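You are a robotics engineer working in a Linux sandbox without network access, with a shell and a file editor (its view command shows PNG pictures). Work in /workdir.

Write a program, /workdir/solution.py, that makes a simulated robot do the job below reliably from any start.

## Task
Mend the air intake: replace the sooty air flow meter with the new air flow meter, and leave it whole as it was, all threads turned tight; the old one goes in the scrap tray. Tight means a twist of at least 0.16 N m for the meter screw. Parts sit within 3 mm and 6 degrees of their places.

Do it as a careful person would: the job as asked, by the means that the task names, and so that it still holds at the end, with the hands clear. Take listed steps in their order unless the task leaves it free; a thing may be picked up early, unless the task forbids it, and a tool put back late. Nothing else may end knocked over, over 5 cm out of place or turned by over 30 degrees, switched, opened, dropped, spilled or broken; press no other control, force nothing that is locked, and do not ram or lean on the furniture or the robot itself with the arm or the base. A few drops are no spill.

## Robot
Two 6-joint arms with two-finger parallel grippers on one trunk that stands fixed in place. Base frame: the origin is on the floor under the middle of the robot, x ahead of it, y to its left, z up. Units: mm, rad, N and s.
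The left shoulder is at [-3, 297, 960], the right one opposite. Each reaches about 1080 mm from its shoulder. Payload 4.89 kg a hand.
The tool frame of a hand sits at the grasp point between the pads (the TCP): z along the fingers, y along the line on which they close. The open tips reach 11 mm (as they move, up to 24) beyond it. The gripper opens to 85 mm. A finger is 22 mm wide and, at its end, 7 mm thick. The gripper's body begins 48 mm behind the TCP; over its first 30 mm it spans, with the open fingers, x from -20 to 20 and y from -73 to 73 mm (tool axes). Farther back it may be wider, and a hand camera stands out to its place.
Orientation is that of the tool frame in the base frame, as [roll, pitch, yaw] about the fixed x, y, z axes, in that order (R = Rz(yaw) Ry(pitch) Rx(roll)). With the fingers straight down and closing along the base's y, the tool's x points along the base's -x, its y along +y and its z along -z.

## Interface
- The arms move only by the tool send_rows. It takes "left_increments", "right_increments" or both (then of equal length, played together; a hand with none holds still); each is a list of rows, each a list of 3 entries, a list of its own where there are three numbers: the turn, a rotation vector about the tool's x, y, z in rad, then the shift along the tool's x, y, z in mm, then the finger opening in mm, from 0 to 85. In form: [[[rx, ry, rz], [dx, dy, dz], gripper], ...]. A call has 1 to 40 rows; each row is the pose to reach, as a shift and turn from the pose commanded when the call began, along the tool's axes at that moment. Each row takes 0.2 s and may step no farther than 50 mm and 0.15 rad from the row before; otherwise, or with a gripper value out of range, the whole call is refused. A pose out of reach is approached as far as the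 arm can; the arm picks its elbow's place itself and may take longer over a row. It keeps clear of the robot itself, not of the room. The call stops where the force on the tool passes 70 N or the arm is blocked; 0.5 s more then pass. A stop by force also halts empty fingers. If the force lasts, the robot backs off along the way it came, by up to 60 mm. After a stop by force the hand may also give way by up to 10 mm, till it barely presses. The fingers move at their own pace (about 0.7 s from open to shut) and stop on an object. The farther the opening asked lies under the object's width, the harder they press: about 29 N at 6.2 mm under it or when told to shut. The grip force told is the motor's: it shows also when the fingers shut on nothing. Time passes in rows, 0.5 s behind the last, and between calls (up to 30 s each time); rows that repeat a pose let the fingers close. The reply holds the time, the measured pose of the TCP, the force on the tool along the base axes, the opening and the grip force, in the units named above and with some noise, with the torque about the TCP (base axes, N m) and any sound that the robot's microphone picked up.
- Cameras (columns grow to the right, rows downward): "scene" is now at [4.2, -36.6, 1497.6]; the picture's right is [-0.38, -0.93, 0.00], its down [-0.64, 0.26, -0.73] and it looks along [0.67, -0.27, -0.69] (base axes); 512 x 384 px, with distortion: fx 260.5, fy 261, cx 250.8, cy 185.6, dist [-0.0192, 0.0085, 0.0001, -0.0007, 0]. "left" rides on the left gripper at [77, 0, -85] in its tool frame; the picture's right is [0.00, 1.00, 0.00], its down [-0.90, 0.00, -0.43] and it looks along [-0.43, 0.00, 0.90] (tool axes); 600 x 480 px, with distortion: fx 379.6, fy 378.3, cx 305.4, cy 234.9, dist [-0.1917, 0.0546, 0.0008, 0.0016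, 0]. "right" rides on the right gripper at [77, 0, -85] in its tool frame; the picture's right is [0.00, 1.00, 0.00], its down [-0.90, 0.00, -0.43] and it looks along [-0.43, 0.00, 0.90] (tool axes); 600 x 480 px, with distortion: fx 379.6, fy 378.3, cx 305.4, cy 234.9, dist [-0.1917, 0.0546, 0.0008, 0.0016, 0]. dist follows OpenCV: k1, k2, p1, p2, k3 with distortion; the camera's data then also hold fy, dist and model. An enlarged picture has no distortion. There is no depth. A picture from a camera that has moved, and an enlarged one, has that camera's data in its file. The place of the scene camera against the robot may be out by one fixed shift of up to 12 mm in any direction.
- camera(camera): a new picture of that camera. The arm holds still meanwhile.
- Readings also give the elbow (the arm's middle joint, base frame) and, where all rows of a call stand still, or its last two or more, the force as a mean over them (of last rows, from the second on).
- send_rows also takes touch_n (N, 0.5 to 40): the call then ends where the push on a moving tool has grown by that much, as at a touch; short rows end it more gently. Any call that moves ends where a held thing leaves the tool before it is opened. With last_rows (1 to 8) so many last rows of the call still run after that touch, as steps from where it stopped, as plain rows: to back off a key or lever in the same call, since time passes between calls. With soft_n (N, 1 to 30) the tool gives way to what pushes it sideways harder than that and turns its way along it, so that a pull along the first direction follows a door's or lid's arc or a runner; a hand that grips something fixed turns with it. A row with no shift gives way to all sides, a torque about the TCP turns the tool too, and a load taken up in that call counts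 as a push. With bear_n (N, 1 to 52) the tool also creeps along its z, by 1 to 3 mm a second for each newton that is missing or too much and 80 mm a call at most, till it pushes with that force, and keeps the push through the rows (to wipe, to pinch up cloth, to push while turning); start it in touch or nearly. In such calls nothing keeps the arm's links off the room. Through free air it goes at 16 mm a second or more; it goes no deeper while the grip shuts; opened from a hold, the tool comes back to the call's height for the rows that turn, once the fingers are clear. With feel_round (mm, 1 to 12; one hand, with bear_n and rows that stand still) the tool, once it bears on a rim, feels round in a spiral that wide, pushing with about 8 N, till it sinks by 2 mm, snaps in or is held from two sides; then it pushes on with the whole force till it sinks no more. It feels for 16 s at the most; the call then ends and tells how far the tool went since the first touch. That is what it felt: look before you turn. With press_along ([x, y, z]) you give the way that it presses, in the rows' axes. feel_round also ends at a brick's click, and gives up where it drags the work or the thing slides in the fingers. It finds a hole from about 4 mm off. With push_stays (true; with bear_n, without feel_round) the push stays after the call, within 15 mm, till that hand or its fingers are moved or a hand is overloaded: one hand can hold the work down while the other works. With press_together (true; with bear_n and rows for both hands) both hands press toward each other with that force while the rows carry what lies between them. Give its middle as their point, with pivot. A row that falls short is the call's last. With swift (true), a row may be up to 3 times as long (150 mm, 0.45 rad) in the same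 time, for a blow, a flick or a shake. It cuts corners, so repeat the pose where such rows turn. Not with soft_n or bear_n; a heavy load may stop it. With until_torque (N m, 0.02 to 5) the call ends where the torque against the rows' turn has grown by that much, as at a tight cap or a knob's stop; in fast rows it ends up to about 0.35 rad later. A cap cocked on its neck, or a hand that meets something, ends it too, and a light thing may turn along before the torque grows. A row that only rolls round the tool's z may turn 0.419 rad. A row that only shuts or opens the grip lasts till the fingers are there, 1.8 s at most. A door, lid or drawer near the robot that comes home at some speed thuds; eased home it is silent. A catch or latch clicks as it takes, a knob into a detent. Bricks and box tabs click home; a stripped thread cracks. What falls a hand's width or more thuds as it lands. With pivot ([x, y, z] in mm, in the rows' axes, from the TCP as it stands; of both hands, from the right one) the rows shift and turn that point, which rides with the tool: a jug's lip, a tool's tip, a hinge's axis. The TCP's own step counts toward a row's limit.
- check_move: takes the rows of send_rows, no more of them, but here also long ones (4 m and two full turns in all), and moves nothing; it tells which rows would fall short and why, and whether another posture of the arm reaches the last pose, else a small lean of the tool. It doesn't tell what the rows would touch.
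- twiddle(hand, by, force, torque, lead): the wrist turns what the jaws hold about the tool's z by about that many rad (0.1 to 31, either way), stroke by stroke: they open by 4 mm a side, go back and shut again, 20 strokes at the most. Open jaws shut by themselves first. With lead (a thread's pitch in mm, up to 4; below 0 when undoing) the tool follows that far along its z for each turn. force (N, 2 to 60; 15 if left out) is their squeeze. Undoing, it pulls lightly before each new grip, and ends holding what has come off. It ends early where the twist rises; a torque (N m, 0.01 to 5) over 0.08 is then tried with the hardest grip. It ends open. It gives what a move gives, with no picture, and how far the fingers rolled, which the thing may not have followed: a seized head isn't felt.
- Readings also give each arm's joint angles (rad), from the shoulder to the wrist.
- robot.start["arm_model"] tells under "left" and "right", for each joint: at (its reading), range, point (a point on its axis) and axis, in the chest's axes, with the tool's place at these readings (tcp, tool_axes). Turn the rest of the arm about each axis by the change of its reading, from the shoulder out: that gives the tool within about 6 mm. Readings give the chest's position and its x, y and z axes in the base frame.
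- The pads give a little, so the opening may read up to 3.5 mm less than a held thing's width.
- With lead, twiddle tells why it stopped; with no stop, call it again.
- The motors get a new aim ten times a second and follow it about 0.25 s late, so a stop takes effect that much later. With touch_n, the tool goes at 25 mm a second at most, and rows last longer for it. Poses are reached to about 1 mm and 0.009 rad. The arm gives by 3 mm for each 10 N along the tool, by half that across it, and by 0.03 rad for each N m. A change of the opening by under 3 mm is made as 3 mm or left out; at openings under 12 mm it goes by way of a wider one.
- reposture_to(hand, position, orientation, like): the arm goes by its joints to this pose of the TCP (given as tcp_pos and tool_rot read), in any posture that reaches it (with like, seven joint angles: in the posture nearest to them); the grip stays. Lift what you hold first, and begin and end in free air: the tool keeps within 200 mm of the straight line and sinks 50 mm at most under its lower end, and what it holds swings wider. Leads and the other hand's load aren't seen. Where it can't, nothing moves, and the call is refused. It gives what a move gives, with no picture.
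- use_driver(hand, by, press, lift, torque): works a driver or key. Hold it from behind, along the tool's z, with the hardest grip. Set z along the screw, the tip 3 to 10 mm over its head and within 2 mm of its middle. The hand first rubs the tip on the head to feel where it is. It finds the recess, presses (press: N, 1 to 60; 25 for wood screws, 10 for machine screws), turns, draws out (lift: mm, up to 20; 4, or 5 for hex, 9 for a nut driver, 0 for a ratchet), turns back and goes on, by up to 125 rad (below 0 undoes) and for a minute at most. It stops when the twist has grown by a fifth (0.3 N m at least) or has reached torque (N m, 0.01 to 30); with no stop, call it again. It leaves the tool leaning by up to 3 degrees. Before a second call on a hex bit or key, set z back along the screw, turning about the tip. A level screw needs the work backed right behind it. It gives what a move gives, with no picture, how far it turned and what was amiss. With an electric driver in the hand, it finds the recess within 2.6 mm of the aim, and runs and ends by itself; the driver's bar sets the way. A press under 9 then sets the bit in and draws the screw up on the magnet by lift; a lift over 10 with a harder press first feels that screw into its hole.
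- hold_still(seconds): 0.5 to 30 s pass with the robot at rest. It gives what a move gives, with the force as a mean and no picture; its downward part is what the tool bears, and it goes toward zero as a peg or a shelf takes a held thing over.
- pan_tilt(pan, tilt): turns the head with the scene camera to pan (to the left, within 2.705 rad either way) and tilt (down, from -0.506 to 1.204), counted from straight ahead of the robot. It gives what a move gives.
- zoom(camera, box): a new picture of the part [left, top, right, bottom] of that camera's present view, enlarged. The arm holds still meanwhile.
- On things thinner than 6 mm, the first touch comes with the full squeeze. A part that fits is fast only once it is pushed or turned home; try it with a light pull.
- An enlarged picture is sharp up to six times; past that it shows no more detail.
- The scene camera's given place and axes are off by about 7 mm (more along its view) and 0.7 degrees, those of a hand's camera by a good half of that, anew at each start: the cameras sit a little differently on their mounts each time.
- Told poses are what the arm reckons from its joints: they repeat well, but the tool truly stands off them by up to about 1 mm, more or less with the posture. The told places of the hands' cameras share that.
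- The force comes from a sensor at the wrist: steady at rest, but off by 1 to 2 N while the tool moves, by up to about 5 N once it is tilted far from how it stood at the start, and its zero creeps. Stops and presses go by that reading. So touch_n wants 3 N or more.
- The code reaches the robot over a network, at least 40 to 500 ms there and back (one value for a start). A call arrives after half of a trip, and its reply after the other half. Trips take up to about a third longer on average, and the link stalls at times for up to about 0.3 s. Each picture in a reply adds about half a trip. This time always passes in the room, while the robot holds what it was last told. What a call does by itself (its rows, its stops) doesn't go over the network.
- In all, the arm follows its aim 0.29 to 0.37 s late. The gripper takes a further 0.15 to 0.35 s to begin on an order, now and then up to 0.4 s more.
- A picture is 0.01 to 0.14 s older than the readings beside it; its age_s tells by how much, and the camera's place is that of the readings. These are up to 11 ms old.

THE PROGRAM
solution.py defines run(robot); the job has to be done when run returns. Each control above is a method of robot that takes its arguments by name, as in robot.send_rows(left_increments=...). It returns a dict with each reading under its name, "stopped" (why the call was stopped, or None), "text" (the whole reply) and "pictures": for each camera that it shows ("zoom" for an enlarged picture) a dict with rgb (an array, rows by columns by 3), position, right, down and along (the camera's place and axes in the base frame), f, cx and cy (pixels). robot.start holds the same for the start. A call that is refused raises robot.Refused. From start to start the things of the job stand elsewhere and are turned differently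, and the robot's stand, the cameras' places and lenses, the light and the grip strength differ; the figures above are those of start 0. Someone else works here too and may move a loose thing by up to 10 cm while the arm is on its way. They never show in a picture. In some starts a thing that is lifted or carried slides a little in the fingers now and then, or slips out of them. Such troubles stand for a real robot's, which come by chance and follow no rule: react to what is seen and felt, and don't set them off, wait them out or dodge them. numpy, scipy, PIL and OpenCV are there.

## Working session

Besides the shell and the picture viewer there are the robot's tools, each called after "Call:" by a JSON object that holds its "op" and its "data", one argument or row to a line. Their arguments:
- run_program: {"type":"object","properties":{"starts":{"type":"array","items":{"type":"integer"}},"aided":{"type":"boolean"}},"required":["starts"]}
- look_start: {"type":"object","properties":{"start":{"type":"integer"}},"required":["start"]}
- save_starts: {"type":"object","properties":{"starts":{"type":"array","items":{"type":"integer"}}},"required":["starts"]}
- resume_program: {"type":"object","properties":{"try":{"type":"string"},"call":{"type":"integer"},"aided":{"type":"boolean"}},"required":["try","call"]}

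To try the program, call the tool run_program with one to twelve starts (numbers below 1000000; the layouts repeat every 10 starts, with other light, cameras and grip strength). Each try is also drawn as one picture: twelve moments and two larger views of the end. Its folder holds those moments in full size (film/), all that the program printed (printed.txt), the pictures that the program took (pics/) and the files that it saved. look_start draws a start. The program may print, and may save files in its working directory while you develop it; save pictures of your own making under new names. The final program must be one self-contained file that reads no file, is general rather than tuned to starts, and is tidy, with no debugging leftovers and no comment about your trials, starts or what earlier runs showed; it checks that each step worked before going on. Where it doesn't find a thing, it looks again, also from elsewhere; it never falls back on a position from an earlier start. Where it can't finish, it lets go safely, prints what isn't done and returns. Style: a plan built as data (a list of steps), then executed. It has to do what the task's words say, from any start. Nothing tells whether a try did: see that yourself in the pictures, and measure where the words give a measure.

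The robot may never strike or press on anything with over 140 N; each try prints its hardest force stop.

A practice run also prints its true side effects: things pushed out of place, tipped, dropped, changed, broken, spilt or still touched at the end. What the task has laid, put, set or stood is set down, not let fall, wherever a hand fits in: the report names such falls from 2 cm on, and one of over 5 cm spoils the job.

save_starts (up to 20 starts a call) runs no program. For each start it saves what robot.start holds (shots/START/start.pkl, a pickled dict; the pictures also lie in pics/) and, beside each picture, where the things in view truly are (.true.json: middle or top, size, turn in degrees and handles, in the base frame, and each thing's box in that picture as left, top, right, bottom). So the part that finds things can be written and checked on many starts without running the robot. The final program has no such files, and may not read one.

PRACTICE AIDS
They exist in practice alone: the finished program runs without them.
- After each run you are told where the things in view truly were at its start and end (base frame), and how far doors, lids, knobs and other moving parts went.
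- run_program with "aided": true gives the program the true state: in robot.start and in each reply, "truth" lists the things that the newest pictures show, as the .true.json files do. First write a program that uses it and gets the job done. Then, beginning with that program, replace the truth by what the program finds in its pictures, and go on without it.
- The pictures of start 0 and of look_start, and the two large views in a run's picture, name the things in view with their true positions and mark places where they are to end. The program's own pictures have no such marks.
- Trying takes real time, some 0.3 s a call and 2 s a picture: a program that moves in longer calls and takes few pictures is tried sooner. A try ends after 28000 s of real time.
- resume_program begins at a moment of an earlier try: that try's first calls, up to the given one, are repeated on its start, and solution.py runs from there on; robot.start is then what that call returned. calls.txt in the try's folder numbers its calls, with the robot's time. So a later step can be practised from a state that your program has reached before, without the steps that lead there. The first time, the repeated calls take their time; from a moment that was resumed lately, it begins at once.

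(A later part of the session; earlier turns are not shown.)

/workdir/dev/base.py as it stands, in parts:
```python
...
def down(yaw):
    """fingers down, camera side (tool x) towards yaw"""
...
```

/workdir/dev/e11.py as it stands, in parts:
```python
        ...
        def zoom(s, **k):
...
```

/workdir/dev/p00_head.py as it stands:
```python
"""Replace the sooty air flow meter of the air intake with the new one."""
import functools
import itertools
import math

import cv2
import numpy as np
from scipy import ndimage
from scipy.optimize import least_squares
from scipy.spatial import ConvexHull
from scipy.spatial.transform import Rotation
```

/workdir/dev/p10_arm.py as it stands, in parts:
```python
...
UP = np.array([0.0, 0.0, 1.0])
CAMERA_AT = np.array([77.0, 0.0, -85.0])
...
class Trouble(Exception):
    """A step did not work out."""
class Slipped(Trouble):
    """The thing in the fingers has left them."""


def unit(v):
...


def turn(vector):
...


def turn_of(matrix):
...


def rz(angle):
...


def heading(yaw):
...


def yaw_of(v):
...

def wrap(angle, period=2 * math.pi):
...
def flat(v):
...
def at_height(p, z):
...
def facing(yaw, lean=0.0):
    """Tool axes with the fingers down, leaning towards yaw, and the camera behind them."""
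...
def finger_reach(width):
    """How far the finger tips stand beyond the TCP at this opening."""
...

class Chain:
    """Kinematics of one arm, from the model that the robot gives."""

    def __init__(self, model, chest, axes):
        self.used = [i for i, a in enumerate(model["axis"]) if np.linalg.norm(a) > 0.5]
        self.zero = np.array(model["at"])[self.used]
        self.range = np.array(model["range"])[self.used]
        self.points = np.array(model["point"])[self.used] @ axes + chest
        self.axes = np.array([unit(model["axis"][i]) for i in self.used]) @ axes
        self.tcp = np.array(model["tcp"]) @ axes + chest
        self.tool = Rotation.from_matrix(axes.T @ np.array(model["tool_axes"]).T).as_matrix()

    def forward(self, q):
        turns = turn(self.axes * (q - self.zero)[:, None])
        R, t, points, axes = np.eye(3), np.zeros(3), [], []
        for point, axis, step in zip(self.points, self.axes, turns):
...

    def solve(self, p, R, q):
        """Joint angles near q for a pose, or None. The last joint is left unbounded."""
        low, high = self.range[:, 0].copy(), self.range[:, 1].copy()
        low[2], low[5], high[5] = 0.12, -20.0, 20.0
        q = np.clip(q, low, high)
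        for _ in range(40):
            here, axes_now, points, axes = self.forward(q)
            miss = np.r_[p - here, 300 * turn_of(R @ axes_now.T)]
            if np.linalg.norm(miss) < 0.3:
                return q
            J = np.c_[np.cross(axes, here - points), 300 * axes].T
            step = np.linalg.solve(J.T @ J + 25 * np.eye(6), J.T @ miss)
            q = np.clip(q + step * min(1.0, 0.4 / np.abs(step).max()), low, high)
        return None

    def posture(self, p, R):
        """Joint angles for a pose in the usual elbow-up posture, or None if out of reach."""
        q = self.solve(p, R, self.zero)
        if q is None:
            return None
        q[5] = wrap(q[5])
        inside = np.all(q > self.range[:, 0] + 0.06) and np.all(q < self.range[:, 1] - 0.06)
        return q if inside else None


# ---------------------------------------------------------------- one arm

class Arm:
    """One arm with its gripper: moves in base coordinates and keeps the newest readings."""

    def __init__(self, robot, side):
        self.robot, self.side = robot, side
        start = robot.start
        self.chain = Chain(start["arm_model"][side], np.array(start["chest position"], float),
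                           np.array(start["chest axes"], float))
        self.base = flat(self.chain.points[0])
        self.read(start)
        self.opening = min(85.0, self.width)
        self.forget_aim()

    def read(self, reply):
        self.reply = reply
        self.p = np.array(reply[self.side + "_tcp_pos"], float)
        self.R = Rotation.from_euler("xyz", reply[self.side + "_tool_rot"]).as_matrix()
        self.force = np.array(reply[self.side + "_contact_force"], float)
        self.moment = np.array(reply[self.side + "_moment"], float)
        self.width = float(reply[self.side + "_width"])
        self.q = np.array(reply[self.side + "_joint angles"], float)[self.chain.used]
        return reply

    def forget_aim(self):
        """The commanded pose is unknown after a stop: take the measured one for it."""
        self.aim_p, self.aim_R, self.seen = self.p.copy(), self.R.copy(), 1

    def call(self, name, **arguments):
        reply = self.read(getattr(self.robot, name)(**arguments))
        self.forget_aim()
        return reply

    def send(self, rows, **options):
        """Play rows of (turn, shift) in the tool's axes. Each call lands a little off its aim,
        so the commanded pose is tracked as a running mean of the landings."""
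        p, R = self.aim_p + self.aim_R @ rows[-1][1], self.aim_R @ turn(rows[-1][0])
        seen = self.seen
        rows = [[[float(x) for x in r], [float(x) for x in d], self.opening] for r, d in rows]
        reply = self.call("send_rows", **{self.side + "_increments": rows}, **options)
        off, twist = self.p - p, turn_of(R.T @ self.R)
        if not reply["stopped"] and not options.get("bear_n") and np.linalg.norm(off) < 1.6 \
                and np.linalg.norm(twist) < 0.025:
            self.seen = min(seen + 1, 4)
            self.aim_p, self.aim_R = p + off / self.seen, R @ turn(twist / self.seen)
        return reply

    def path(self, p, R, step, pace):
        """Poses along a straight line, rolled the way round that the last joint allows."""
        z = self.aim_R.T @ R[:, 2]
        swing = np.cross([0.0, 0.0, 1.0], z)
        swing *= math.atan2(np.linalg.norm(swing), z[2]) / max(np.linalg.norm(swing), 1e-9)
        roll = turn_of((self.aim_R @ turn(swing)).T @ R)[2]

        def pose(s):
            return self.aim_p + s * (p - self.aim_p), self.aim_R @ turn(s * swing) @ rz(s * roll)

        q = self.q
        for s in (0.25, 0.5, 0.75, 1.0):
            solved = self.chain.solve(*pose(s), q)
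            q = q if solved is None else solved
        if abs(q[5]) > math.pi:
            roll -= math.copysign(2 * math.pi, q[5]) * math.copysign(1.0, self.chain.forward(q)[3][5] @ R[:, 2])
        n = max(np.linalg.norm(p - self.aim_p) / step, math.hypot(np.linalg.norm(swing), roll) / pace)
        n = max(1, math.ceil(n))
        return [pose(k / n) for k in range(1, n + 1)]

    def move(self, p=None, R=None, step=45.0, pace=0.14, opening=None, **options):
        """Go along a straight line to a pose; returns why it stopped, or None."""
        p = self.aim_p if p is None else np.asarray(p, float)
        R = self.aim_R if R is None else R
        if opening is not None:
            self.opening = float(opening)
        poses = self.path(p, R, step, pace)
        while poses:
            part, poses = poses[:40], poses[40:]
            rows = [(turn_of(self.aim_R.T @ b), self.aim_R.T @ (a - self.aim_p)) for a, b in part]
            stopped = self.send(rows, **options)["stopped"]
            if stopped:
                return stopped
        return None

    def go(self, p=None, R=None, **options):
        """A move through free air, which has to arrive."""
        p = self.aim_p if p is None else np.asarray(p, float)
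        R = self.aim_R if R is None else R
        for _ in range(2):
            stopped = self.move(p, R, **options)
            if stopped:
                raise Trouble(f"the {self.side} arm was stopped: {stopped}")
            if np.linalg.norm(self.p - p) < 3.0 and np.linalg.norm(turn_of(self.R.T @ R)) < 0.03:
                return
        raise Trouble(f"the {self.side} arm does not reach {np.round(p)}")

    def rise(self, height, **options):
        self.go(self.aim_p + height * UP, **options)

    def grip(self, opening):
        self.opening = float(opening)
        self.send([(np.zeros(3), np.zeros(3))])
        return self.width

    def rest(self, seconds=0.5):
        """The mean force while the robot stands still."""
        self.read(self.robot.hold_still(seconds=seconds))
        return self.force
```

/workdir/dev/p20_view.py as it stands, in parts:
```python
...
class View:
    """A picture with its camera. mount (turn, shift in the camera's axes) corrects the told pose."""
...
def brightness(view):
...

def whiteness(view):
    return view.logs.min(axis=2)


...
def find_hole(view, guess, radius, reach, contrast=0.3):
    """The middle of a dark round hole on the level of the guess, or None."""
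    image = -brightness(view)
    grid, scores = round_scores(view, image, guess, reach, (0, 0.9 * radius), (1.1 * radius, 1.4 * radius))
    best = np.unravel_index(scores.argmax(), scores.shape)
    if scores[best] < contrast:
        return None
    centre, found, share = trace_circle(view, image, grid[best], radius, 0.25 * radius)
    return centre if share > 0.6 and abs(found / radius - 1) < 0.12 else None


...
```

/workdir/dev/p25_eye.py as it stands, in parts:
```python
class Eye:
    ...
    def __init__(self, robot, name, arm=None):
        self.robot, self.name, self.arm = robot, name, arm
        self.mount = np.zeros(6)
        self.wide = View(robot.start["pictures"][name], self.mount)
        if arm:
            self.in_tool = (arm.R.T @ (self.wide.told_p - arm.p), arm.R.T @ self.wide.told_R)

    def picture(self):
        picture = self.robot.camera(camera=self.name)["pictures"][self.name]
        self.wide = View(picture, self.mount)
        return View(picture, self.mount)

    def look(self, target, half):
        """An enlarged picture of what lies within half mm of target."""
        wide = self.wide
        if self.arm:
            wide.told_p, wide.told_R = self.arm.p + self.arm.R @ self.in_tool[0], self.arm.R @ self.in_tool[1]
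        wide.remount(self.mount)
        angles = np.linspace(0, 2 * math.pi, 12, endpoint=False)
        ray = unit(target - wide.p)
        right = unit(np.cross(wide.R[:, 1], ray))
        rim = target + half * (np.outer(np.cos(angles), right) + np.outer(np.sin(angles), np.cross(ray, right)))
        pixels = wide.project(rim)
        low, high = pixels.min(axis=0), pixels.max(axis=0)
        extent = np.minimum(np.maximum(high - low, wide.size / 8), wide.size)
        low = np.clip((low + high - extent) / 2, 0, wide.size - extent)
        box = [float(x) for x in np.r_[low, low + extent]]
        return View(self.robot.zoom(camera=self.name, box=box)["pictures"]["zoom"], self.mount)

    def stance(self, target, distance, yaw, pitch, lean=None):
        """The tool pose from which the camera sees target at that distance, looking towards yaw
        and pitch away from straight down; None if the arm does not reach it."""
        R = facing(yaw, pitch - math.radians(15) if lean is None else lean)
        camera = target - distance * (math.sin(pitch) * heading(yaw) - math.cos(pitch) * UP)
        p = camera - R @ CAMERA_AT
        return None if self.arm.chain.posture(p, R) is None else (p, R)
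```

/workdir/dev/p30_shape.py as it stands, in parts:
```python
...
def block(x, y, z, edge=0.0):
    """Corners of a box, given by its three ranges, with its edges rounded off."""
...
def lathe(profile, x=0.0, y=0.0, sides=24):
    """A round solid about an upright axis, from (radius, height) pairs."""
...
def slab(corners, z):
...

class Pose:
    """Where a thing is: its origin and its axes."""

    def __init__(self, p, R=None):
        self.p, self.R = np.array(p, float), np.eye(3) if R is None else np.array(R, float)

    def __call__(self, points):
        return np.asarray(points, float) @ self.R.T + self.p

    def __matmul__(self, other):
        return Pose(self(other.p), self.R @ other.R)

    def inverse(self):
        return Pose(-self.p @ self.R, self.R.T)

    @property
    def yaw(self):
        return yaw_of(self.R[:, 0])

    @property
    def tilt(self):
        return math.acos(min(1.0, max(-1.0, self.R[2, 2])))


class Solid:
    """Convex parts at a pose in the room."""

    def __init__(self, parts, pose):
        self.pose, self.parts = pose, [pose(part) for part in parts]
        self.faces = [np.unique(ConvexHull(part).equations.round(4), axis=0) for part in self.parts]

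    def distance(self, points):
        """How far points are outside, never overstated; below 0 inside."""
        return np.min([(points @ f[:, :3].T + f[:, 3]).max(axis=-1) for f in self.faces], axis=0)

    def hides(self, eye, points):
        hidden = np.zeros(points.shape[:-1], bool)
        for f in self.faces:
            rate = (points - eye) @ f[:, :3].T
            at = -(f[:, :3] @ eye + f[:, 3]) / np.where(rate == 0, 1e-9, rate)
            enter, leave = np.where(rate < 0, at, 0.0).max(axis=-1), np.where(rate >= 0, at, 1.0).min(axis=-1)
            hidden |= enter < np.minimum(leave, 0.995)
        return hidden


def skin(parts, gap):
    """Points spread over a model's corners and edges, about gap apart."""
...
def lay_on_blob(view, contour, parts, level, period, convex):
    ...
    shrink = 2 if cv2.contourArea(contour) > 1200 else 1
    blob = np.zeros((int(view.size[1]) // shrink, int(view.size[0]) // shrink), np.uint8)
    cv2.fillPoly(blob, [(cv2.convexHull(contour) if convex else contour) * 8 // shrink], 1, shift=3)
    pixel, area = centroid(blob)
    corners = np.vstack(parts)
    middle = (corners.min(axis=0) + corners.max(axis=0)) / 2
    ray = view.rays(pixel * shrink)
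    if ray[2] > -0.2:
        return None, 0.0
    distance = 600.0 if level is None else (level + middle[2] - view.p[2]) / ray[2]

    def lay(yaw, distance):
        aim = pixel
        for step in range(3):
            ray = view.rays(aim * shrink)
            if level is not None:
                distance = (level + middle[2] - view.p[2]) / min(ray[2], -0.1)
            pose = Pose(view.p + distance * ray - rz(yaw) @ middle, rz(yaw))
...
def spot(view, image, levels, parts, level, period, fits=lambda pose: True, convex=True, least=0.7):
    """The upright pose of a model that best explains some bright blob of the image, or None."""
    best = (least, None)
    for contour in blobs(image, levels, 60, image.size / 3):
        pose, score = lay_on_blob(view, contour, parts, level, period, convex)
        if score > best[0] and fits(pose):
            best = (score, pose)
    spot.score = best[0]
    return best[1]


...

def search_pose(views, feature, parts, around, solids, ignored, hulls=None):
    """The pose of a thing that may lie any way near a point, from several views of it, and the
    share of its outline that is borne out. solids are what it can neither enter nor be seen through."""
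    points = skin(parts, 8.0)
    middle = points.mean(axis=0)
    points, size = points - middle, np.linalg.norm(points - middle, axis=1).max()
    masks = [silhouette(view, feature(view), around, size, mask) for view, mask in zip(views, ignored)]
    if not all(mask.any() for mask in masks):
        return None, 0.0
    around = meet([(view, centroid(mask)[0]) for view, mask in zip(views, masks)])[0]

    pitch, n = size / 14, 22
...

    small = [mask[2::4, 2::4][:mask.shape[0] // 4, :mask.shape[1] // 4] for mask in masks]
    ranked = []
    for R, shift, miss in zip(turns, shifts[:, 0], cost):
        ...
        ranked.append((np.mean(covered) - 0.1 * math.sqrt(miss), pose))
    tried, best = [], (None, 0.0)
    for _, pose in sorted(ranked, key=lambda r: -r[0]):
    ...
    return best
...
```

View /workdir/pics/m.png

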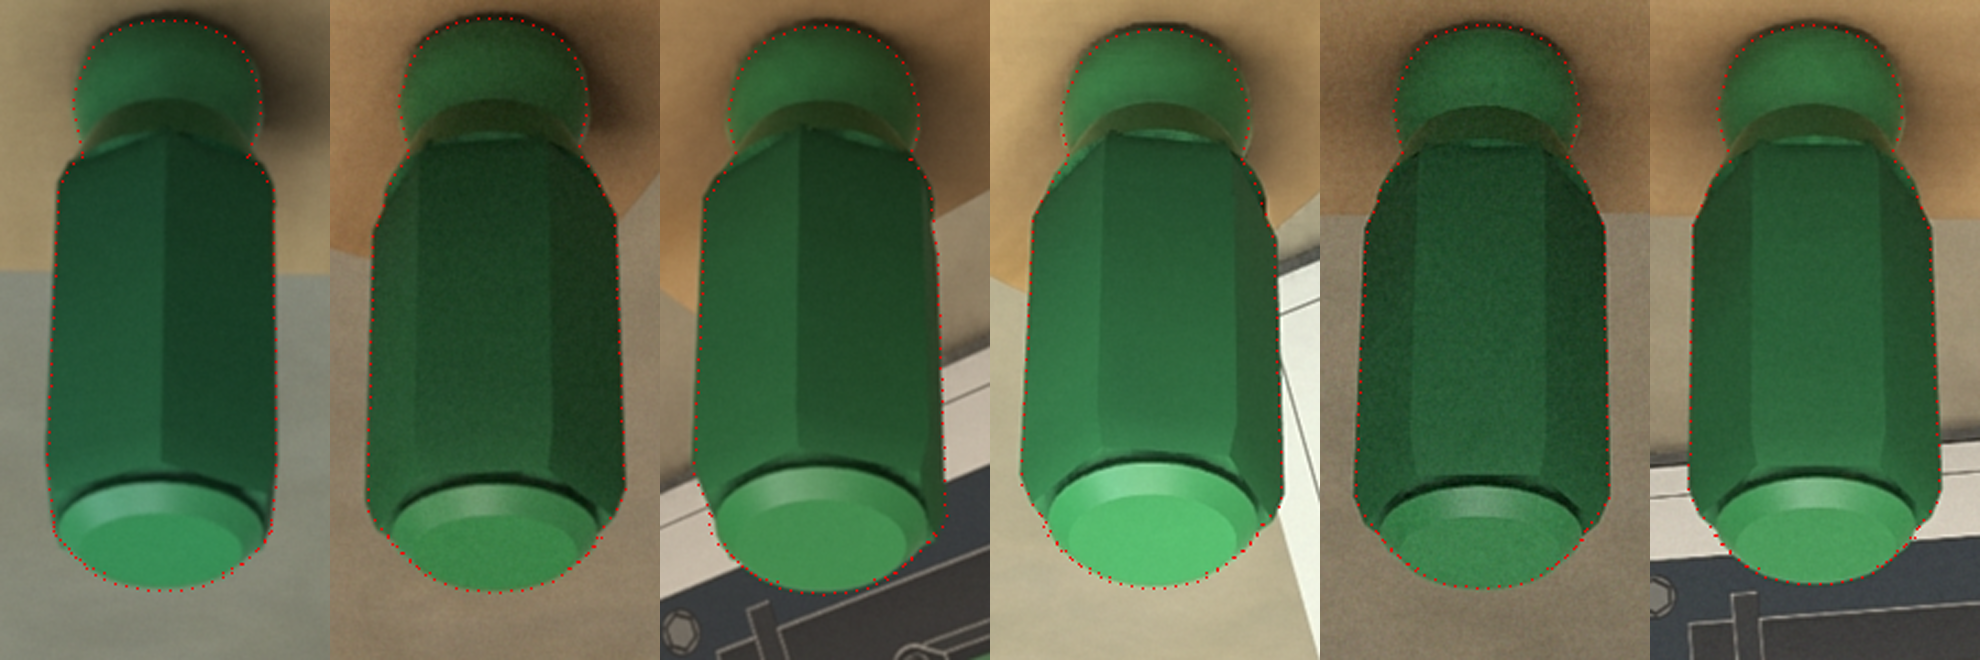

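```bash
cd /workdir/dev; python3 - <<'E'
s=open('p10_arm.py').read()
# Pose moves to the geometry section
t=open('p30_shape.py').read()
pose=t[t.index("class Pose:"):t.index("class Solid:")]
t=t.replace(pose,"")
pose=pose.rstrip()+'''

    def moved(self, shift):
        return Pose(self.p + shift, self.R)

    def backed(self, distance):
        """The same pose, that far back along its own z."""
        return self.moved(-distance * self.R[:, 2])


'''
s=s.replace("class Chain:",pose+"class Chain:")
old=s[s.index("    def posture(self"):s.index("# ---------------------------------------------------------------- one arm")]
new='''    def allows(self, q, margin=0.04):
        return q is not None and np.all(q > self.range[:, 0] + margin) and np.all(q < self.range[:, 1] - margin)

    def posture(self, tool):
        """Joint angles for a pose in the usual elbow-up posture, or None if out of reach."""
        if np.linalg.norm(tool.p - self.points[1]) > self.span:
            return None
        q = self.solve(tool, self.zero)
        if q is not None:
            q[5] = wrap(q[5])
        return q if self.allows(q, 0.08) else None

    def line(self, start, q, goal):
        """A straight move as a function of 0 to 1, rolled the way round that the last joint
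        allows, and the angle that it turns through."""
        z = start.R.T @ goal.R[:, 2]
        swing = np.cross(UP, z)
        swing *= math.atan2(np.linalg.norm(swing), z[2]) / max(np.linalg.norm(swing), 1e-9)
        roll = turn_of((start.R @ turn(swing)).T @ goal.R)[2]

        def along(s):
            return Pose(start.p + s * (goal.p - start.p), start.R @ turn(s * swing) @ rz(s * roll))

        if abs(q[5]) + abs(roll) + np.linalg.norm(swing) > 2.0:
            for s in (0.25, 0.5, 0.75, 1.0):
                solved = self.solve(along(s), q)
                q = q if solved is None else solved
            if abs(q[5]) > math.pi:
                roll -= math.copysign(2 * math.pi, q[5]) * self.roll_sign
        return along, math.hypot(np.linalg.norm(swing), roll)


'''
s=s.replace(old,new)
s=s.replace("    def solve(self, p, R, q):","    def solve(self, tool, q):").replace("np.r_[p - here, 300 * turn_of(R @ axes_now.T)]","np.r_[tool.p - here, 300 * turn_of(tool.R @ axes_now.T)]")
s=s.replace('''.T).as_matrix()

    def forward''','''.T).as_matrix()
        self.roll_sign = math.copysign(1.0, self.axes[5] @ self.tool[:, 2])
        self.span = np.linalg.norm(np.diff(np.vstack([self.points[1:], self.tcp]), axis=0), axis=1).sum()

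    def forward''')
s=s[:s.index("class Arm:")]+'''class Arm:
    """One arm with its gripper: moves in base coordinates and keeps the newest readings."""

    def __init__(self, robot, side):
        self.robot, self.side = robot, side
        start = robot.start
        self.chain = Chain(start["arm_model"][side], np.array(start["chest position"], float),
                           np.array(start["chest axes"], float))
        self.base = flat(self.chain.points[0])
        self.read(start)
        self.opening = min(85.0, self.width)
        self.aim, self.landings = self.tool, 1
        self.load = None

    def read(self, reply):
        self.tool = Pose(reply[self.side + "_tcp_pos"],
                         Rotation.from_euler("xyz", reply[self.side + "_tool_rot"]).as_matrix())
        self.force = np.array(reply[self.side + "_contact_force"], float)
        self.moment = np.array(reply[self.side + "_moment"], float)
        self.width = float(reply[self.side + "_width"])
        self.q = np.array(reply[self.side + "_joint angles"], float)[self.chain.used]
        return reply

    def call(self, name, **arguments):
        """Use a control that moves this arm; raises Slipped if its load has gone."""
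        try:
            reply = self.read(getattr(self.robot, name)(**arguments))
        except self.robot.Refused as refusal:
            raise Trouble(f"the robot refused {name}: {refusal}")
        self.aim, self.landings = self.tool, 1
        self.check_load()
        return reply

    def check_load(self):
        if self.load and self.width < 0.6 * self.load.width:
            lost, self.load = self.load, None
            raise Slipped(lost.name, self.tool @ lost.in_hand)

    def send(self, rows, **options):
        """Play rows of (turn, shift) in the tool's axes. Each call lands a little off its aim,
        so the commanded pose is tracked as a running mean of the landings."""
        aim, landings = self.aim @ Pose(rows[-1][1], turn(rows[-1][0])), self.landings
        rows = [[[float(x) for x in r], [float(x) for x in d], self.opening] for r, d in rows]
        reply = self.call("send_rows", **{self.side + "_increments": rows}, **options)
        off, twist = self.tool.p - aim.p, turn_of(aim.R.T @ self.tool.R)
        if not reply["stopped"] and not options.get("bear_n") and np.linalg.norm(off) < 1.6 \\
                and np.linalg.norm(twist) < 0.025:
            self.landings = min(landings + 1, 4)
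            self.aim = Pose(aim.p + off / self.landings, aim.R @ turn(twist / self.landings))
        return reply

    def move(self, *goals, step=45.0, pace=0.14, **options):
        """Go along straight lines through some poses; returns why it stopped, or None."""
        poses, start, q = [], self.aim, self.q
        for goal in goals:
            along, angle = self.chain.line(start, q, goal)
            n = max(1, math.ceil(max(np.linalg.norm(goal.p - start.p) / step, angle / pace)))
            poses += [along(k / n) for k in range(1, n + 1)]
            start, q = goal, self.chain.posture(goal)
            q = self.q if q is None else q
        while poses:
            rows = [self.aim.inverse() @ pose for pose in poses[:40]]
            poses = poses[40:]
            stopped = self.send([(turn_of(row.R), row.p) for row in rows], **options)["stopped"]
            if stopped:
                return stopped
        return None

    def go(self, *goals, **options):
        """A move through free air, which has to arrive."""
        for way in (goals, goals[-1:]):
            stopped = self.move(*way, **options)
            if stopped:
                raise Trouble(f"the {self.side} arm was stopped: {stopped}")
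            miss = goals[-1].inverse() @ self.tool
            if np.linalg.norm(miss.p) < 2.5 and np.linalg.norm(turn_of(miss.R)) < 0.03:
                return
            if np.linalg.norm(miss.p) > 30.0 or np.linalg.norm(turn_of(miss.R)) > 0.3:
                break
        raise Trouble(f"the {self.side} arm does not reach {np.round(goals[-1].p)}")

    def feel(self, goal, force=5.0, step=3.0):
        """Go towards a pose till something is touched; returns how far short it stopped."""
        start = self.tool.p
        self.move(goal, step=step, touch_n=force)
        return float((goal.p - self.tool.p) @ unit(goal.p - start))

    def grip(self, opening):
        self.opening = float(opening)
        self.send([(np.zeros(3), np.zeros(3))])
        return self.width

    def rest(self, seconds=0.5):
        """The mean force while the robot stands still."""
        self.read(self.robot.hold_still(seconds=seconds))
        self.check_load()
        return self.force
'''
s=s.replace('''    """The thing in the fingers has left them."""
''','''    """The thing in the fingers has left them, at about the given pose."""

    def __init__(self, name, pose):
        super().__init__(f"the {name} slipped out of the fingers")
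        self.name, self.pose = name, pose
''')
open('p10_arm.py','w').write(s)
t=t.replace('''def search_pose(views, feature, parts, around, solids, ignored, hulls=None):
    """The pose of a thing that may lie any way near a point, from several views of it, and the
    share of its outline that is borne out. solids are what it can neither enter nor be seen through."""
''','''def search_poses(views, feature, parts, around, solids, ignored):
    """The likeliest poses of a thing that may lie any way near a point, from its silhouettes in
    several views. solids are what it can neither enter nor be seen through."""
''').replace("        return None, 0.0\n    around = meet","        return []\n    around = meet")
t=t[:t.index("    tried, best = [], (None, 0.0)")]+'''    poses = []
    for _, pose in sorted(ranked, key=lambda r: -r[0]):
        if all(np.linalg.norm(turn_of(pose.R.T @ other.R)) > 0.5 for other in poses):
            poses.append(pose)
    return poses[:3]
'''
t=t.replace("    spot.score = best[0]\n","")
open('p30_shape.py','w').write(t)

s=open('p25_eye.py').read()
s=s[:s.index("    def stance(")].rstrip()+"\n"
s=s.replace("(arm.R.T @ (self.wide.told_p - arm.p), arm.R.T @ self.wide.told_R)","arm.tool.inverse() @ Pose(self.wide.told_p, self.wide.told_R)")
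s=s.replace("            wide.told_p, wide.told_R = self.arm.p + self.arm.R @ self.in_tool[0], self.arm.R @ self.in_tool[1]\n","            camera = self.arm.tool @ self.in_tool\n            wide.told_p, wide.told_R = camera.p, camera.R\n")
s=s.replace('''        return View(self.robot.zoom(camera=self.name, box=box)["pictures"]["zoom"], self.mount)''','''        return self.view(self.robot.zoom(camera=self.name, box=box)["pictures"]["zoom"])''')
s=s.replace('''        return View(picture, self.mount)
''','''        return self.view(picture)
''')
s=s.replace("    def picture(self):",'''    def view(self, picture):
        view = View(picture, self.mount)
        view.hand = hand_parts(self.arm.tool, self.arm.width)[:2] if self.arm else []
        return view

    def picture(self):''')
open('p25_eye.py','w').write(s)
E
cat > p35_things.py <<'E'


# ---------------------------------------------------------------- the things of the job

def pipe(radius, x, z):
    return lathe([(radius, x[0]), (radius, x[1])], sides=16)[:, [2, 0, 1]] + [0, 0, z]


# A meter's origin lies on its probe's axis under the flange; y points to the connector.
EARS = np.array([[-25.0, 5.0, 0.0], [24.0, -11.0, 0.0]])
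EAR_TOP, PROBE, HEAD_TOP = 6.2, 44.0, 18.0
METER = [block((-13.7, 13.7), (-12.7, 12.7), (0, 17.8), 1.5), block((-11.6, 11.6), (10, 26.8), (4.3, 13.6), 1.4),
         lathe([(8.0, 0), (8.0, 2.1 - PROBE), (5.9, -PROBE)], sides=20),
         slab([(-13, -11.4), (-13, 11.7), (-22, 10.1), (-22, 0.6)], (0, 6.1)),
         slab([(13, -11.2), (13, 11.0), (21, -7.1), (21, -16.1)], (0, 6.1))]
METER += [lathe([(6.5, 0), (6.5, 6.1)], x, y, 16) for x, y, _ in EARS]

# The intake shares the frame of the meter that sits in it.
SEAT = 95.0
INTAKE = [block((-141, 104), (-60, 60), (-SEAT, 6 - SEAT)), pipe(35, (-50, 90), -42), pipe(41, (-132, -48), -42),
          block((68, 76), (-44, 44), (-89, 2))]

# A screw's origin is the middle of its head's top, which stands this high over a meter's flange.
SCREW_TIGHT, SCREW_FREE = 10.2, 15.0
SCREW_HEAD, SCREW_LENGTH, SCREW_RING, PITCH = 9.0, 15.5, 3.25, 0.8
SCREW = [lathe([(3.8, 0), (4.5, -1), (4.5, -3.7)], sides=12), lathe([(2.5, -3.7), (2.5, -SCREW_LENGTH)], sides=12)]

# The driver's origin is its tip; its flats face y and every 60 degrees from there.
HEXAGON = [15.25 * heading(k * math.pi / 3)[:2] for k in range(6)]
HANDLE = [np.vstack([slab(HEXAGON, (79.5, 119.2)), lathe([(13.4, 75.4), (12.9, 122.5), (9.5, 126.2)], sides=18)]),
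          lathe([(11.0, 56), (12.3, 60.6), (10.6, 69)], sides=18)]
DRIVER = HANDLE + [lathe([(0.8, 0), (3, 7), (3, 56)], sides=12)]

# What stands on the bench has its origin on the bench.
STAND_TOP, STAND_HOLE = 50.0, 9.75
STAND = [block((-42, 42), (-70, 70), (0, STAND_TOP))]
STAND_HOLES = np.array([[0.0, -36.0, STAND_TOP], [0.0, 36.0, STAND_TOP]])
RACK_TOP, RACK_DEPTH = 60.0, 55.0
RACK = [block((-45, 45), (-30, 30), (0, RACK_TOP)), block((-45, 45), (-70, -30), (0, 20))]
TRAY_FLOOR = 4.0
TRAY = [block((-68, 68), (-53, 53), (0, TRAY_FLOOR))]
TRAY += [block(x, y, (0, 25)) for s in (-1, 1) for x, y in (((s * 62, s * 69), (-50, 50)), ((-65, 65), (s * 47, s * 54)))]
LEAFLET = [np.array([[x, y, z] for x in (-210, 210) for y, z in ((0, 0), (160, 0), (153, 265))], float)]
BENCH = [block((-3000, 3000), (-3000, 3000), (-100, 0))]

Kind = collections.namedtuple("Kind", "parts seen feature levels height period")
KINDS = {
    "stand": Kind(STAND, STAND, warmth, np.arange(0.1, 0.6, 0.07), 0.0, math.pi),
    "rack": Kind(RACK, RACK, warmth, np.arange(0.1, 0.6, 0.07), 0.0, 2 * math.pi),
    "tray": Kind(TRAY, [np.vstack(TRAY)], redness, np.arange(0.35, 0.9, 0.13), 0.0, math.pi),
    "leaflet": Kind(LEAFLET, [LEAFLET[0][[0, 2, 3, 5]]], whiteness, np.arange(0.1, 0.9, 0.04), 0.0, 2 * math.pi),
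    "intake": Kind(INTAKE, INTAKE, blackness, np.arange(0.2, 1.2, 0.14), SEAT, 2 * math.pi),
    "driver": Kind(DRIVER, HANDLE, greenness, np.arange(0.2, 0.65, 0.1), RACK_TOP - RACK_DEPTH, 0.1),
    "new meter": Kind(METER, METER, blackness, np.arange(0.5, 1.6, 0.2), None, None),
    "old meter": Kind(METER, METER, darkness, np.arange(0.2, 1.0, 0.15), None, None),
}

Grasp = collections.namedtuple("Grasp", "tool width cost")


def grasp_at(tips, along, closing, width, cost=0.0):
    """A grasp in a thing's frame: where the shut finger tips are, and the ways in which the
    fingers point and close."""
    along, closing = unit(along), unit(closing)
    axes = np.column_stack([np.cross(closing, along), closing, along])
    return Grasp(Pose(np.asarray(tips, float) - finger_reach(width) * along, axes), width, cost)


def meter_grasps():
    """Across the head above the wings, or from the head's back to the connector's end."""
    for side in (-1, 1):
        for angle in np.radians(np.arange(-90, 91, 15)):
            s, c = math.sin(angle), math.cos(angle)
            yield grasp_at([0, -6 * s, 8 + 11 * abs(s)], [0, -s, -c], [side, 0, 0], 28.0, 0.1)
            if angle < 1.1:
                yield grasp_at([-9 * s, 7, 3.8 + 7 * abs(s)], [-s, 0, -c], [0, side, 0], 40.0)


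def driver_grasps(leans):
    """On the handle, best on its flats, with the fingers leaning away from the blade's line."""
    for k, lean, depth in itertools.product(range(12), leans, (13.0, 3.0)):
        closing = heading(math.pi / 2 + k * math.pi / 6)
        along = math.sin(lean) * np.cross(closing, UP) - math.cos(lean) * UP
        tips = (102.0 - 8.0 * math.cos(lean) ** 8) * UP + depth * along
        yield grasp_at(tips, along, closing, 30.5 if k % 2 else 27.0, 1.0 * (k % 2) + (13.0 - depth) / 10)


class Load:
    """What a hand holds: its pose in the tool's frame, and the opening at which it is held."""

    def __init__(self, name, parts, in_hand, width):
        self.name, self.parts, self.in_hand, self.width = name, parts, in_hand, width
        self.points = skin(parts, 7.0)
E
cat > p40_room.py <<'E'


# ---------------------------------------------------------------- keeping clear of things

def hand_balls(opening):
    """Groups of balls (x, y, z, radius) in the tool's axes that cover fingers, body and camera."""
    half = min(opening, 85.0) / 2
    tip = finger_reach(2 * half)
    fingers = [[(x, s * (half + y), tip - z, 0) for x in (-11, 0, 11) for y in (0, 7.5) for z in (0, 10, 20, 30)]
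               + [(0, s * (half + 13), tip - 44, 13), (0, s * (half + 15), tip - 62, 15)] for s in (-1, 1)]
    body = [(0, y, -68, 21) for y in (-half - 10, -20, 0, 20, half + 10)] + [(0, 0, -110, 40), (0, 0, -150, 42)]
    others = [body, [(82, 0, -97, 27), (50, 0, -120, 25)], [(0, 0, -195, 42), (0, 0, -245, 50)]]
    return [np.array(group, float) for group in fingers + others]


def round_balls(balls):
    """A convex part round some balls."""
    ways = np.array([w for w in itertools.product((-1, 0, 1), repeat=3) if any(w)], float)
    ways /= np.linalg.norm(ways, axis=1, keepdims=True)
    return (balls[:, None, :3] + balls[:, None, 3:] * ways).reshape(-1, 3)


def hand_parts(tool, opening):
    return [tool(round_balls(group)) for group in hand_balls(opening)]


def arm_balls(arm, q):
    """Balls in the room that cover an arm's wrist and forearm."""
    joints = arm.chain.forward(q)[2]
    line = np.vstack([np.linspace(joints[4], joints[3], 3), np.linspace(joints[3], joints[2], 6)[1:]])
    return np.c_[line, np.full(len(line), 52.0)]


class Room:
    """The things whose places are known, and ways for the arms between them."""

    def __init__(self):
        self.things = {}

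    def __getitem__(self, name):
        return self.things[name].pose

    def __contains__(self, name):
        return name in self.things

    def put(self, name, pose, parts=None):
        self.things[name] = Solid(parts or KINDS[name].parts, pose)

    def put_arm(self, arm):
        balls = arm_balls(arm, arm.q)
        parts = hand_parts(arm.tool, arm.width) + [round_balls(balls[:3]), round_balls(balls[2:])]
        self.put(arm.side + " arm", Pose(np.zeros(3)), parts)

    def remove(self, name):
        self.things.pop(name, None)

    def others(self, *names):
        return [solid for name, solid in self.things.items() if name not in names]

    def gap(self, balls, skip=()):
        return min([(solid.distance(balls[:, :3]) - balls[:, 3]).min() for solid in self.others(*skip)] + [200.0])

    def hand_gap(self, tool, opening, skip=()):
        balls = np.vstack(hand_balls(opening))
        return self.gap(np.c_[tool(balls[:, :3]), balls[:, 3]], skip)

    def clearance(self, arm, tool, opening=None, skip=(), q=None, loaded=True):
        """The least gap that an arm and its load keep at a pose; -inf if it is out of reach."""
        gap = self.hand_gap(tool, max(arm.opening, arm.width) if opening is None else opening, skip)
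        if loaded and arm.load:
            points = (tool @ arm.load.in_hand)(arm.load.points)
            gap = min(gap, self.gap(np.c_[points, np.zeros(len(points))], skip))
        if gap < -5.0:
            return gap
        q = arm.chain.posture(tool) if q is None else q
        return -math.inf if q is None else min(gap, self.gap(arm_balls(arm, q), skip))

    def passes(self, arm, goals, least):
        """Whether an arm gets through some poses on straight lines, keeping that clear."""
        start, q = arm.aim, arm.q
        for goal in goals:
            along, angle = arm.chain.line(start, q, goal)
            n = max(1, math.ceil(max(np.linalg.norm(goal.p - start.p) / 18.0, angle / 0.15)))
            for k in range(1, n + 1):
                q = arm.chain.solve(along(k / n), q)
                if not arm.chain.allows(q, 0.01) or self.clearance(arm, along(k / n), q=q) < least:
                    return False
            start = goal
        return True

    def ways(self, arm, goal):
        """Ways to a pose, the simplest first: straight, over the top, or by way of the arm's front."""
        def raised(tool, height):
            tool = Pose(at_height(tool.p, max(height, tool.p[2])), tool.R)
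            for _ in range(10):
                if arm.chain.posture(tool) is not None:
                    break
                tool = tool.moved(15.0 * unit(flat(arm.base - tool.p)))
            return tool

        yield [goal]
        level = self["bench"].p[2] if "bench" in self else arm.aim.p[2] - 200.0
        for upright in (False, True):
            for height in level + np.array([150.0, 200.0, 260.0, 320.0]):
                way = [raised(arm.aim, height), raised(goal, height), goal]
                if upright:
                    middle = flat(way[0].p + way[1].p) / 2 - arm.base
                    near = arm.base + min(np.linalg.norm(middle), 680.0) * unit(middle)
                    way.insert(1, Pose(at_height(near, height), facing(yaw_of(middle))))
                yield way

    def travel(self, arm, goal, opening=None):
        """Take an arm to a pose through free air."""
        if opening is not None and abs(opening - arm.opening) > 0.5:
            arm.opening = float(opening)
        ends = min(self.clearance(arm, arm.aim, q=arm.q), self.clearance(arm, goal))
        if ends == -math.inf:
            raise Trouble(f"the {arm.side} arm cannot reach {np.round(goal.p)}")
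        for least in (18.0, 8.0):
            for way in self.ways(arm, goal):
                if self.passes(arm, way, min(least, ends - 1.0)):
                    return arm.go(*way, step=32.0 if arm.load else 45.0)
        raise Trouble(f"there is no clear way for the {arm.side} arm to {np.round(goal.p)}")

    def stances(self, arm, target, distance, pitch, count, upright=False, skip=()):
        """Tool poses from which the hand's camera sees a point from ways as unlike as may be,
        about pitch away from straight down."""
        outward, options = yaw_of(target - arm.base), []
        for swing, more, farther in itertools.product(np.radians(np.arange(-150, 151, 30)), (0.0, 0.25, 0.5), (0.0, 50.0)):
            ray = math.sin(pitch + more) * heading(outward + swing) - math.cos(pitch + more) * UP
            axes = facing(outward + swing, more if upright else pitch + more - math.radians(14))
            camera = target - (distance + farther) * ray
            if not any(solid.hides(camera, target[None])[0] for solid in self.others(*skip)):
                cost = (1.5 if upright else 0.7) * more + farther / 400 + 0.01 * abs(swing)
                options.append((Pose(camera - axes @ CAMERA_AT, axes), ray, cost, swing))
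        chosen = []
        while options and len(chosen) < count:
            def worth(option):
                if chosen:
                    return min(np.linalg.norm(option[1] - c[1]) for c in chosen) - 1.5 * option[2]
                return -option[2] - 0.05 * abs(abs(option[3]) - (count > 1) * math.pi / 2)

            option = options.pop(max(range(len(options)), key=lambda k: worth(options[k])))
            if self.clearance(arm, option[0]) > 18.0:
                chosen.append(option)
        chosen.sort(key=lambda option: option[3])
        if chosen and np.trace(arm.aim.R.T @ chosen[-1][0].R) > np.trace(arm.aim.R.T @ chosen[0][0].R):
            chosen.reverse()
        return [option[0] for option in chosen]
E
python3 - <<'E'
s=open('/workdir/dev/p00_head.py').read().replace("import functools","import collections\nimport functools")
open('/workdir/dev/p00_head.py','w').write(s)
s=open('/workdir/dev/p20_view.py').read().replace('''def whiteness(view):''','''def darkness(view):
    return -brightness(view)


def whiteness(view):''').replace("image = -brightness(view)\n    grid","image = darkness(view)\n    grid")
open('/workdir/dev/p20_view.py','w').write(s)
E
cat p25_eye.py; cat ../runs/014_start20/calls.txt | head; cat ../runs/010_start5/printed.txt | tail -40
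```

```text
class Eye:
    """A camera of the robot; arm is the arm that carries it, if any."""

    def __init__(self, robot, name, arm=None):
        self.robot, self.name, self.arm = robot, name, arm
        self.mount = np.zeros(6)
        self.wide = View(robot.start["pictures"][name], self.mount)
        if arm:
            self.in_tool = arm.tool.inverse() @ Pose(self.wide.told_p, self.wide.told_R)

    def view(self, picture):
        view = View(picture, self.mount)
        view.hand = hand_parts(self.arm.tool, self.arm.width)[:2] if self.arm else []
        return view

    def picture(self):
        picture = self.robot.camera(camera=self.name)["pictures"][self.name]
        self.wide = View(picture, self.mount)
        return self.view(picture)

    def look(self, target, half):
        """An enlarged picture of what lies within half mm of target."""
        wide = self.wide
        if self.arm:
            camera = self.arm.tool @ self.in_tool
            wide.told_p, wide.told_R = camera.p, camera.R
        wide.remount(self.mount)
        angles = np.linspace(0, 2 * math.pi, 12, endpoint=False)
        ray = unit(target - wide.p)
        right = unit(np.cross(wide.R[:, 1], ray))
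        rim = target + half * (np.outer(np.cos(angles), right) + np.outer(np.sin(angles), np.cross(ray, right)))
        pixels = wide.project(rim)
        low, high = pixels.min(axis=0), pixels.max(axis=0)
        extent = np.minimum(np.maximum(high - low, wide.size / 8), wide.size)
        low = np.clip((low + high - extent) / 2, 0, wide.size - extent)
        box = [float(x) for x in np.r_[low, low + extent]]
        return self.view(self.robot.zoom(camera=self.name, box=box)["pictures"]["zoom"])
1 2.6 s send_rows
2 4.1 s send_rows
3 4.3 s camera
4 4.6 s zoom
5 7.7 s send_rows
6 7.9 s camera
7 8.2 s zoom
8 10.0 s send_rows
9 10.2 s zoom
10 13.5 s send_rows
True
fk [-0.63  0.89 -0.37] [0. 0. 0.] sign 0.9999994272269555
[508.2] over: r p=[ 798.4 -247.   974.6] q7=2.37 f=[-0.6  0.   0.3] m=[ 0.02 -0.11  0.01] w=26.9 
[511.1] bear: r p=[ 798.3 -247.3  949.2] q7=2.37 f=[-0.5  0.3  0.3] m=[-0.05 -0.06  0.  ] w=26.9 
[515.3] turned: r p=[ 799.2 -248.2  948.2] q7=-2.35 f=[-1.7 -0.9  8.4] m=[-0.16  0.04 -0.02] w=26.9 
[519.4] back: r p=[ 798.7 -247.7  948.4] q7=2.36 f=[-0.2  0.5  2.9] m=[-0.12  0.   -0.02] w=26.9 
       -43.0 [832.0, 848.0]
[521.3] bear: r p=[ 798.6 -247.6  948.4] q7=2.36 f=[-0.3  0.3  5.6] m=[-0.1   0.01 -0.02] w=26.9 
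[525.5] turned: r p=[ 798.6 -247.5  948.9] q7=-2.35 f=[-1.2 -0.1  7.3] m=[-0.3   0.05 -0.01] w=26.9 
[529.6] back: r p=[ 798.8 -247.8  948.9] q7=2.36 f=[0.  0.3 1.9] m=[-0.09 -0.1  -0.02] w=26.9 
       -136.0 [833.0, 848.0]
[531.4] bear: r p=[ 798.9 -247.7  948.9] q7=2.36 f=[-0.5  0.2  5.5] m=[-0.1  -0.06  0.  ] w=26.9 
[535.8] turned: r p=[ 799.  -248.1  949.6] q7=-2.35 f=[-0.3 -1.3  8.2] m=[-0.17 -0.03 -0.01] w=26.9 
[540.0] back: r p=[ 798.8 -248.3  949.6] q7=2.36 f=[-0.7  0.1  3. ] m=[-0.05 -0.05 -0.03] w=26.9 
       134.0 [833.0, 849.0]
[541.8] bear: r p=[ 798.8 -248.2  949.6] q7=2.36 f=[-1.   0.   5.2] m=[-0.05 -0.03 -0.04] w=26.9 
[546.0] turned: r p=[ 798.8 -248.1  950.2] q7=-2.35 f=[-1.4 -0.8  7.1] m=[-0.13  0.02  0.01] w=26.9 
[550.1] back: r p=[ 799.2 -247.7  950.2] q7=2.36 f=[-0.5  0.1  2.2] m=[-0.02 -0.07 -0.01] w=26.9 
       44.0 [834.0, 849.0]
[551.9] bear: r p=[ 799.2 -247.6  950.2] q7=2.36 f=[-1.1  0.6  4.7] m=[-0.09 -0.08 -0.01] w=26.9 
[556.0] turned: r p=[ 798.7 -248.6  950.8] q7=-2.35 f=[-1.1 -0.4  6.9] m=[-0.08  0.01 -0.01] w=26.9 
[560.1] back: r p=[ 798.9 -248.1  950.8] q7=2.36 f=[-0.3  0.   1.2] m=[-0.03 -0.03 -0.02] w=26.9 
       -46.0 [835.0, 850.0]
[562.0] bear: r p=[ 798.9 -248.1  950.8] q7=2.36 f=[-0.7 -0.1  4.7] m=[-0.01  0.02 -0.01] w=26.9 
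[566.1] turned: r p=[ 798.9 -248.2  950.8] q7=-2.35 f=[-1.6 -0.3  8.3] m=[-0.07  0.03  0.01] w=26.9 
[570.2] back: r p=[ 798.3 -247.8  950.7] q7=2.36 f=[-0.6 -0.1  1.7] m=[ 0.   -0.06 -0.01] w=26.9 
       -133.0 [835.0, 850.0]
[572.1] bear: r p=[ 798.4 -247.4  950.7] q7=2.36 f=[-1.  -0.8  4.7] m=[-0.01 -0.03 -0.01] w=26.9 
[576.3] turned: r p=[ 799.  -247.8  950.8] q7=-2.35 f=[-0.7 -0.2  8.4] m=[-0.07  0.11 -0.01] w=26.9 
[580.5] back: r p=[ 798.3 -248.   950.9] q7=2.36 f=[-0.3 -0.3  1.4] m=[ 0.04 -0.01 -0.02] w=26.9 
       139.0 [835.0, 850.0]
[582.4] bear: r p=[ 798.2 -248.   950.9] q7=2.36 f=[-0.4 -0.3  4.6] m=[ 0.01  0.02 -0.02] w=26.9 
[586.5] turned: r p=[ 799.  -248.   950.7] q7=-2.35 f=[-1.1 -0.9  9.1] m=[-0.11  0.06 -0.02] w=26.9 
[590.7] back: r p=[ 798.4 -247.2  950.8] q7=2.36 f=[-0.3 -0.3  1.6] m=[-0.02  0.01 -0.01] w=26.9 
       48.0 [835.0, 850.0]
```

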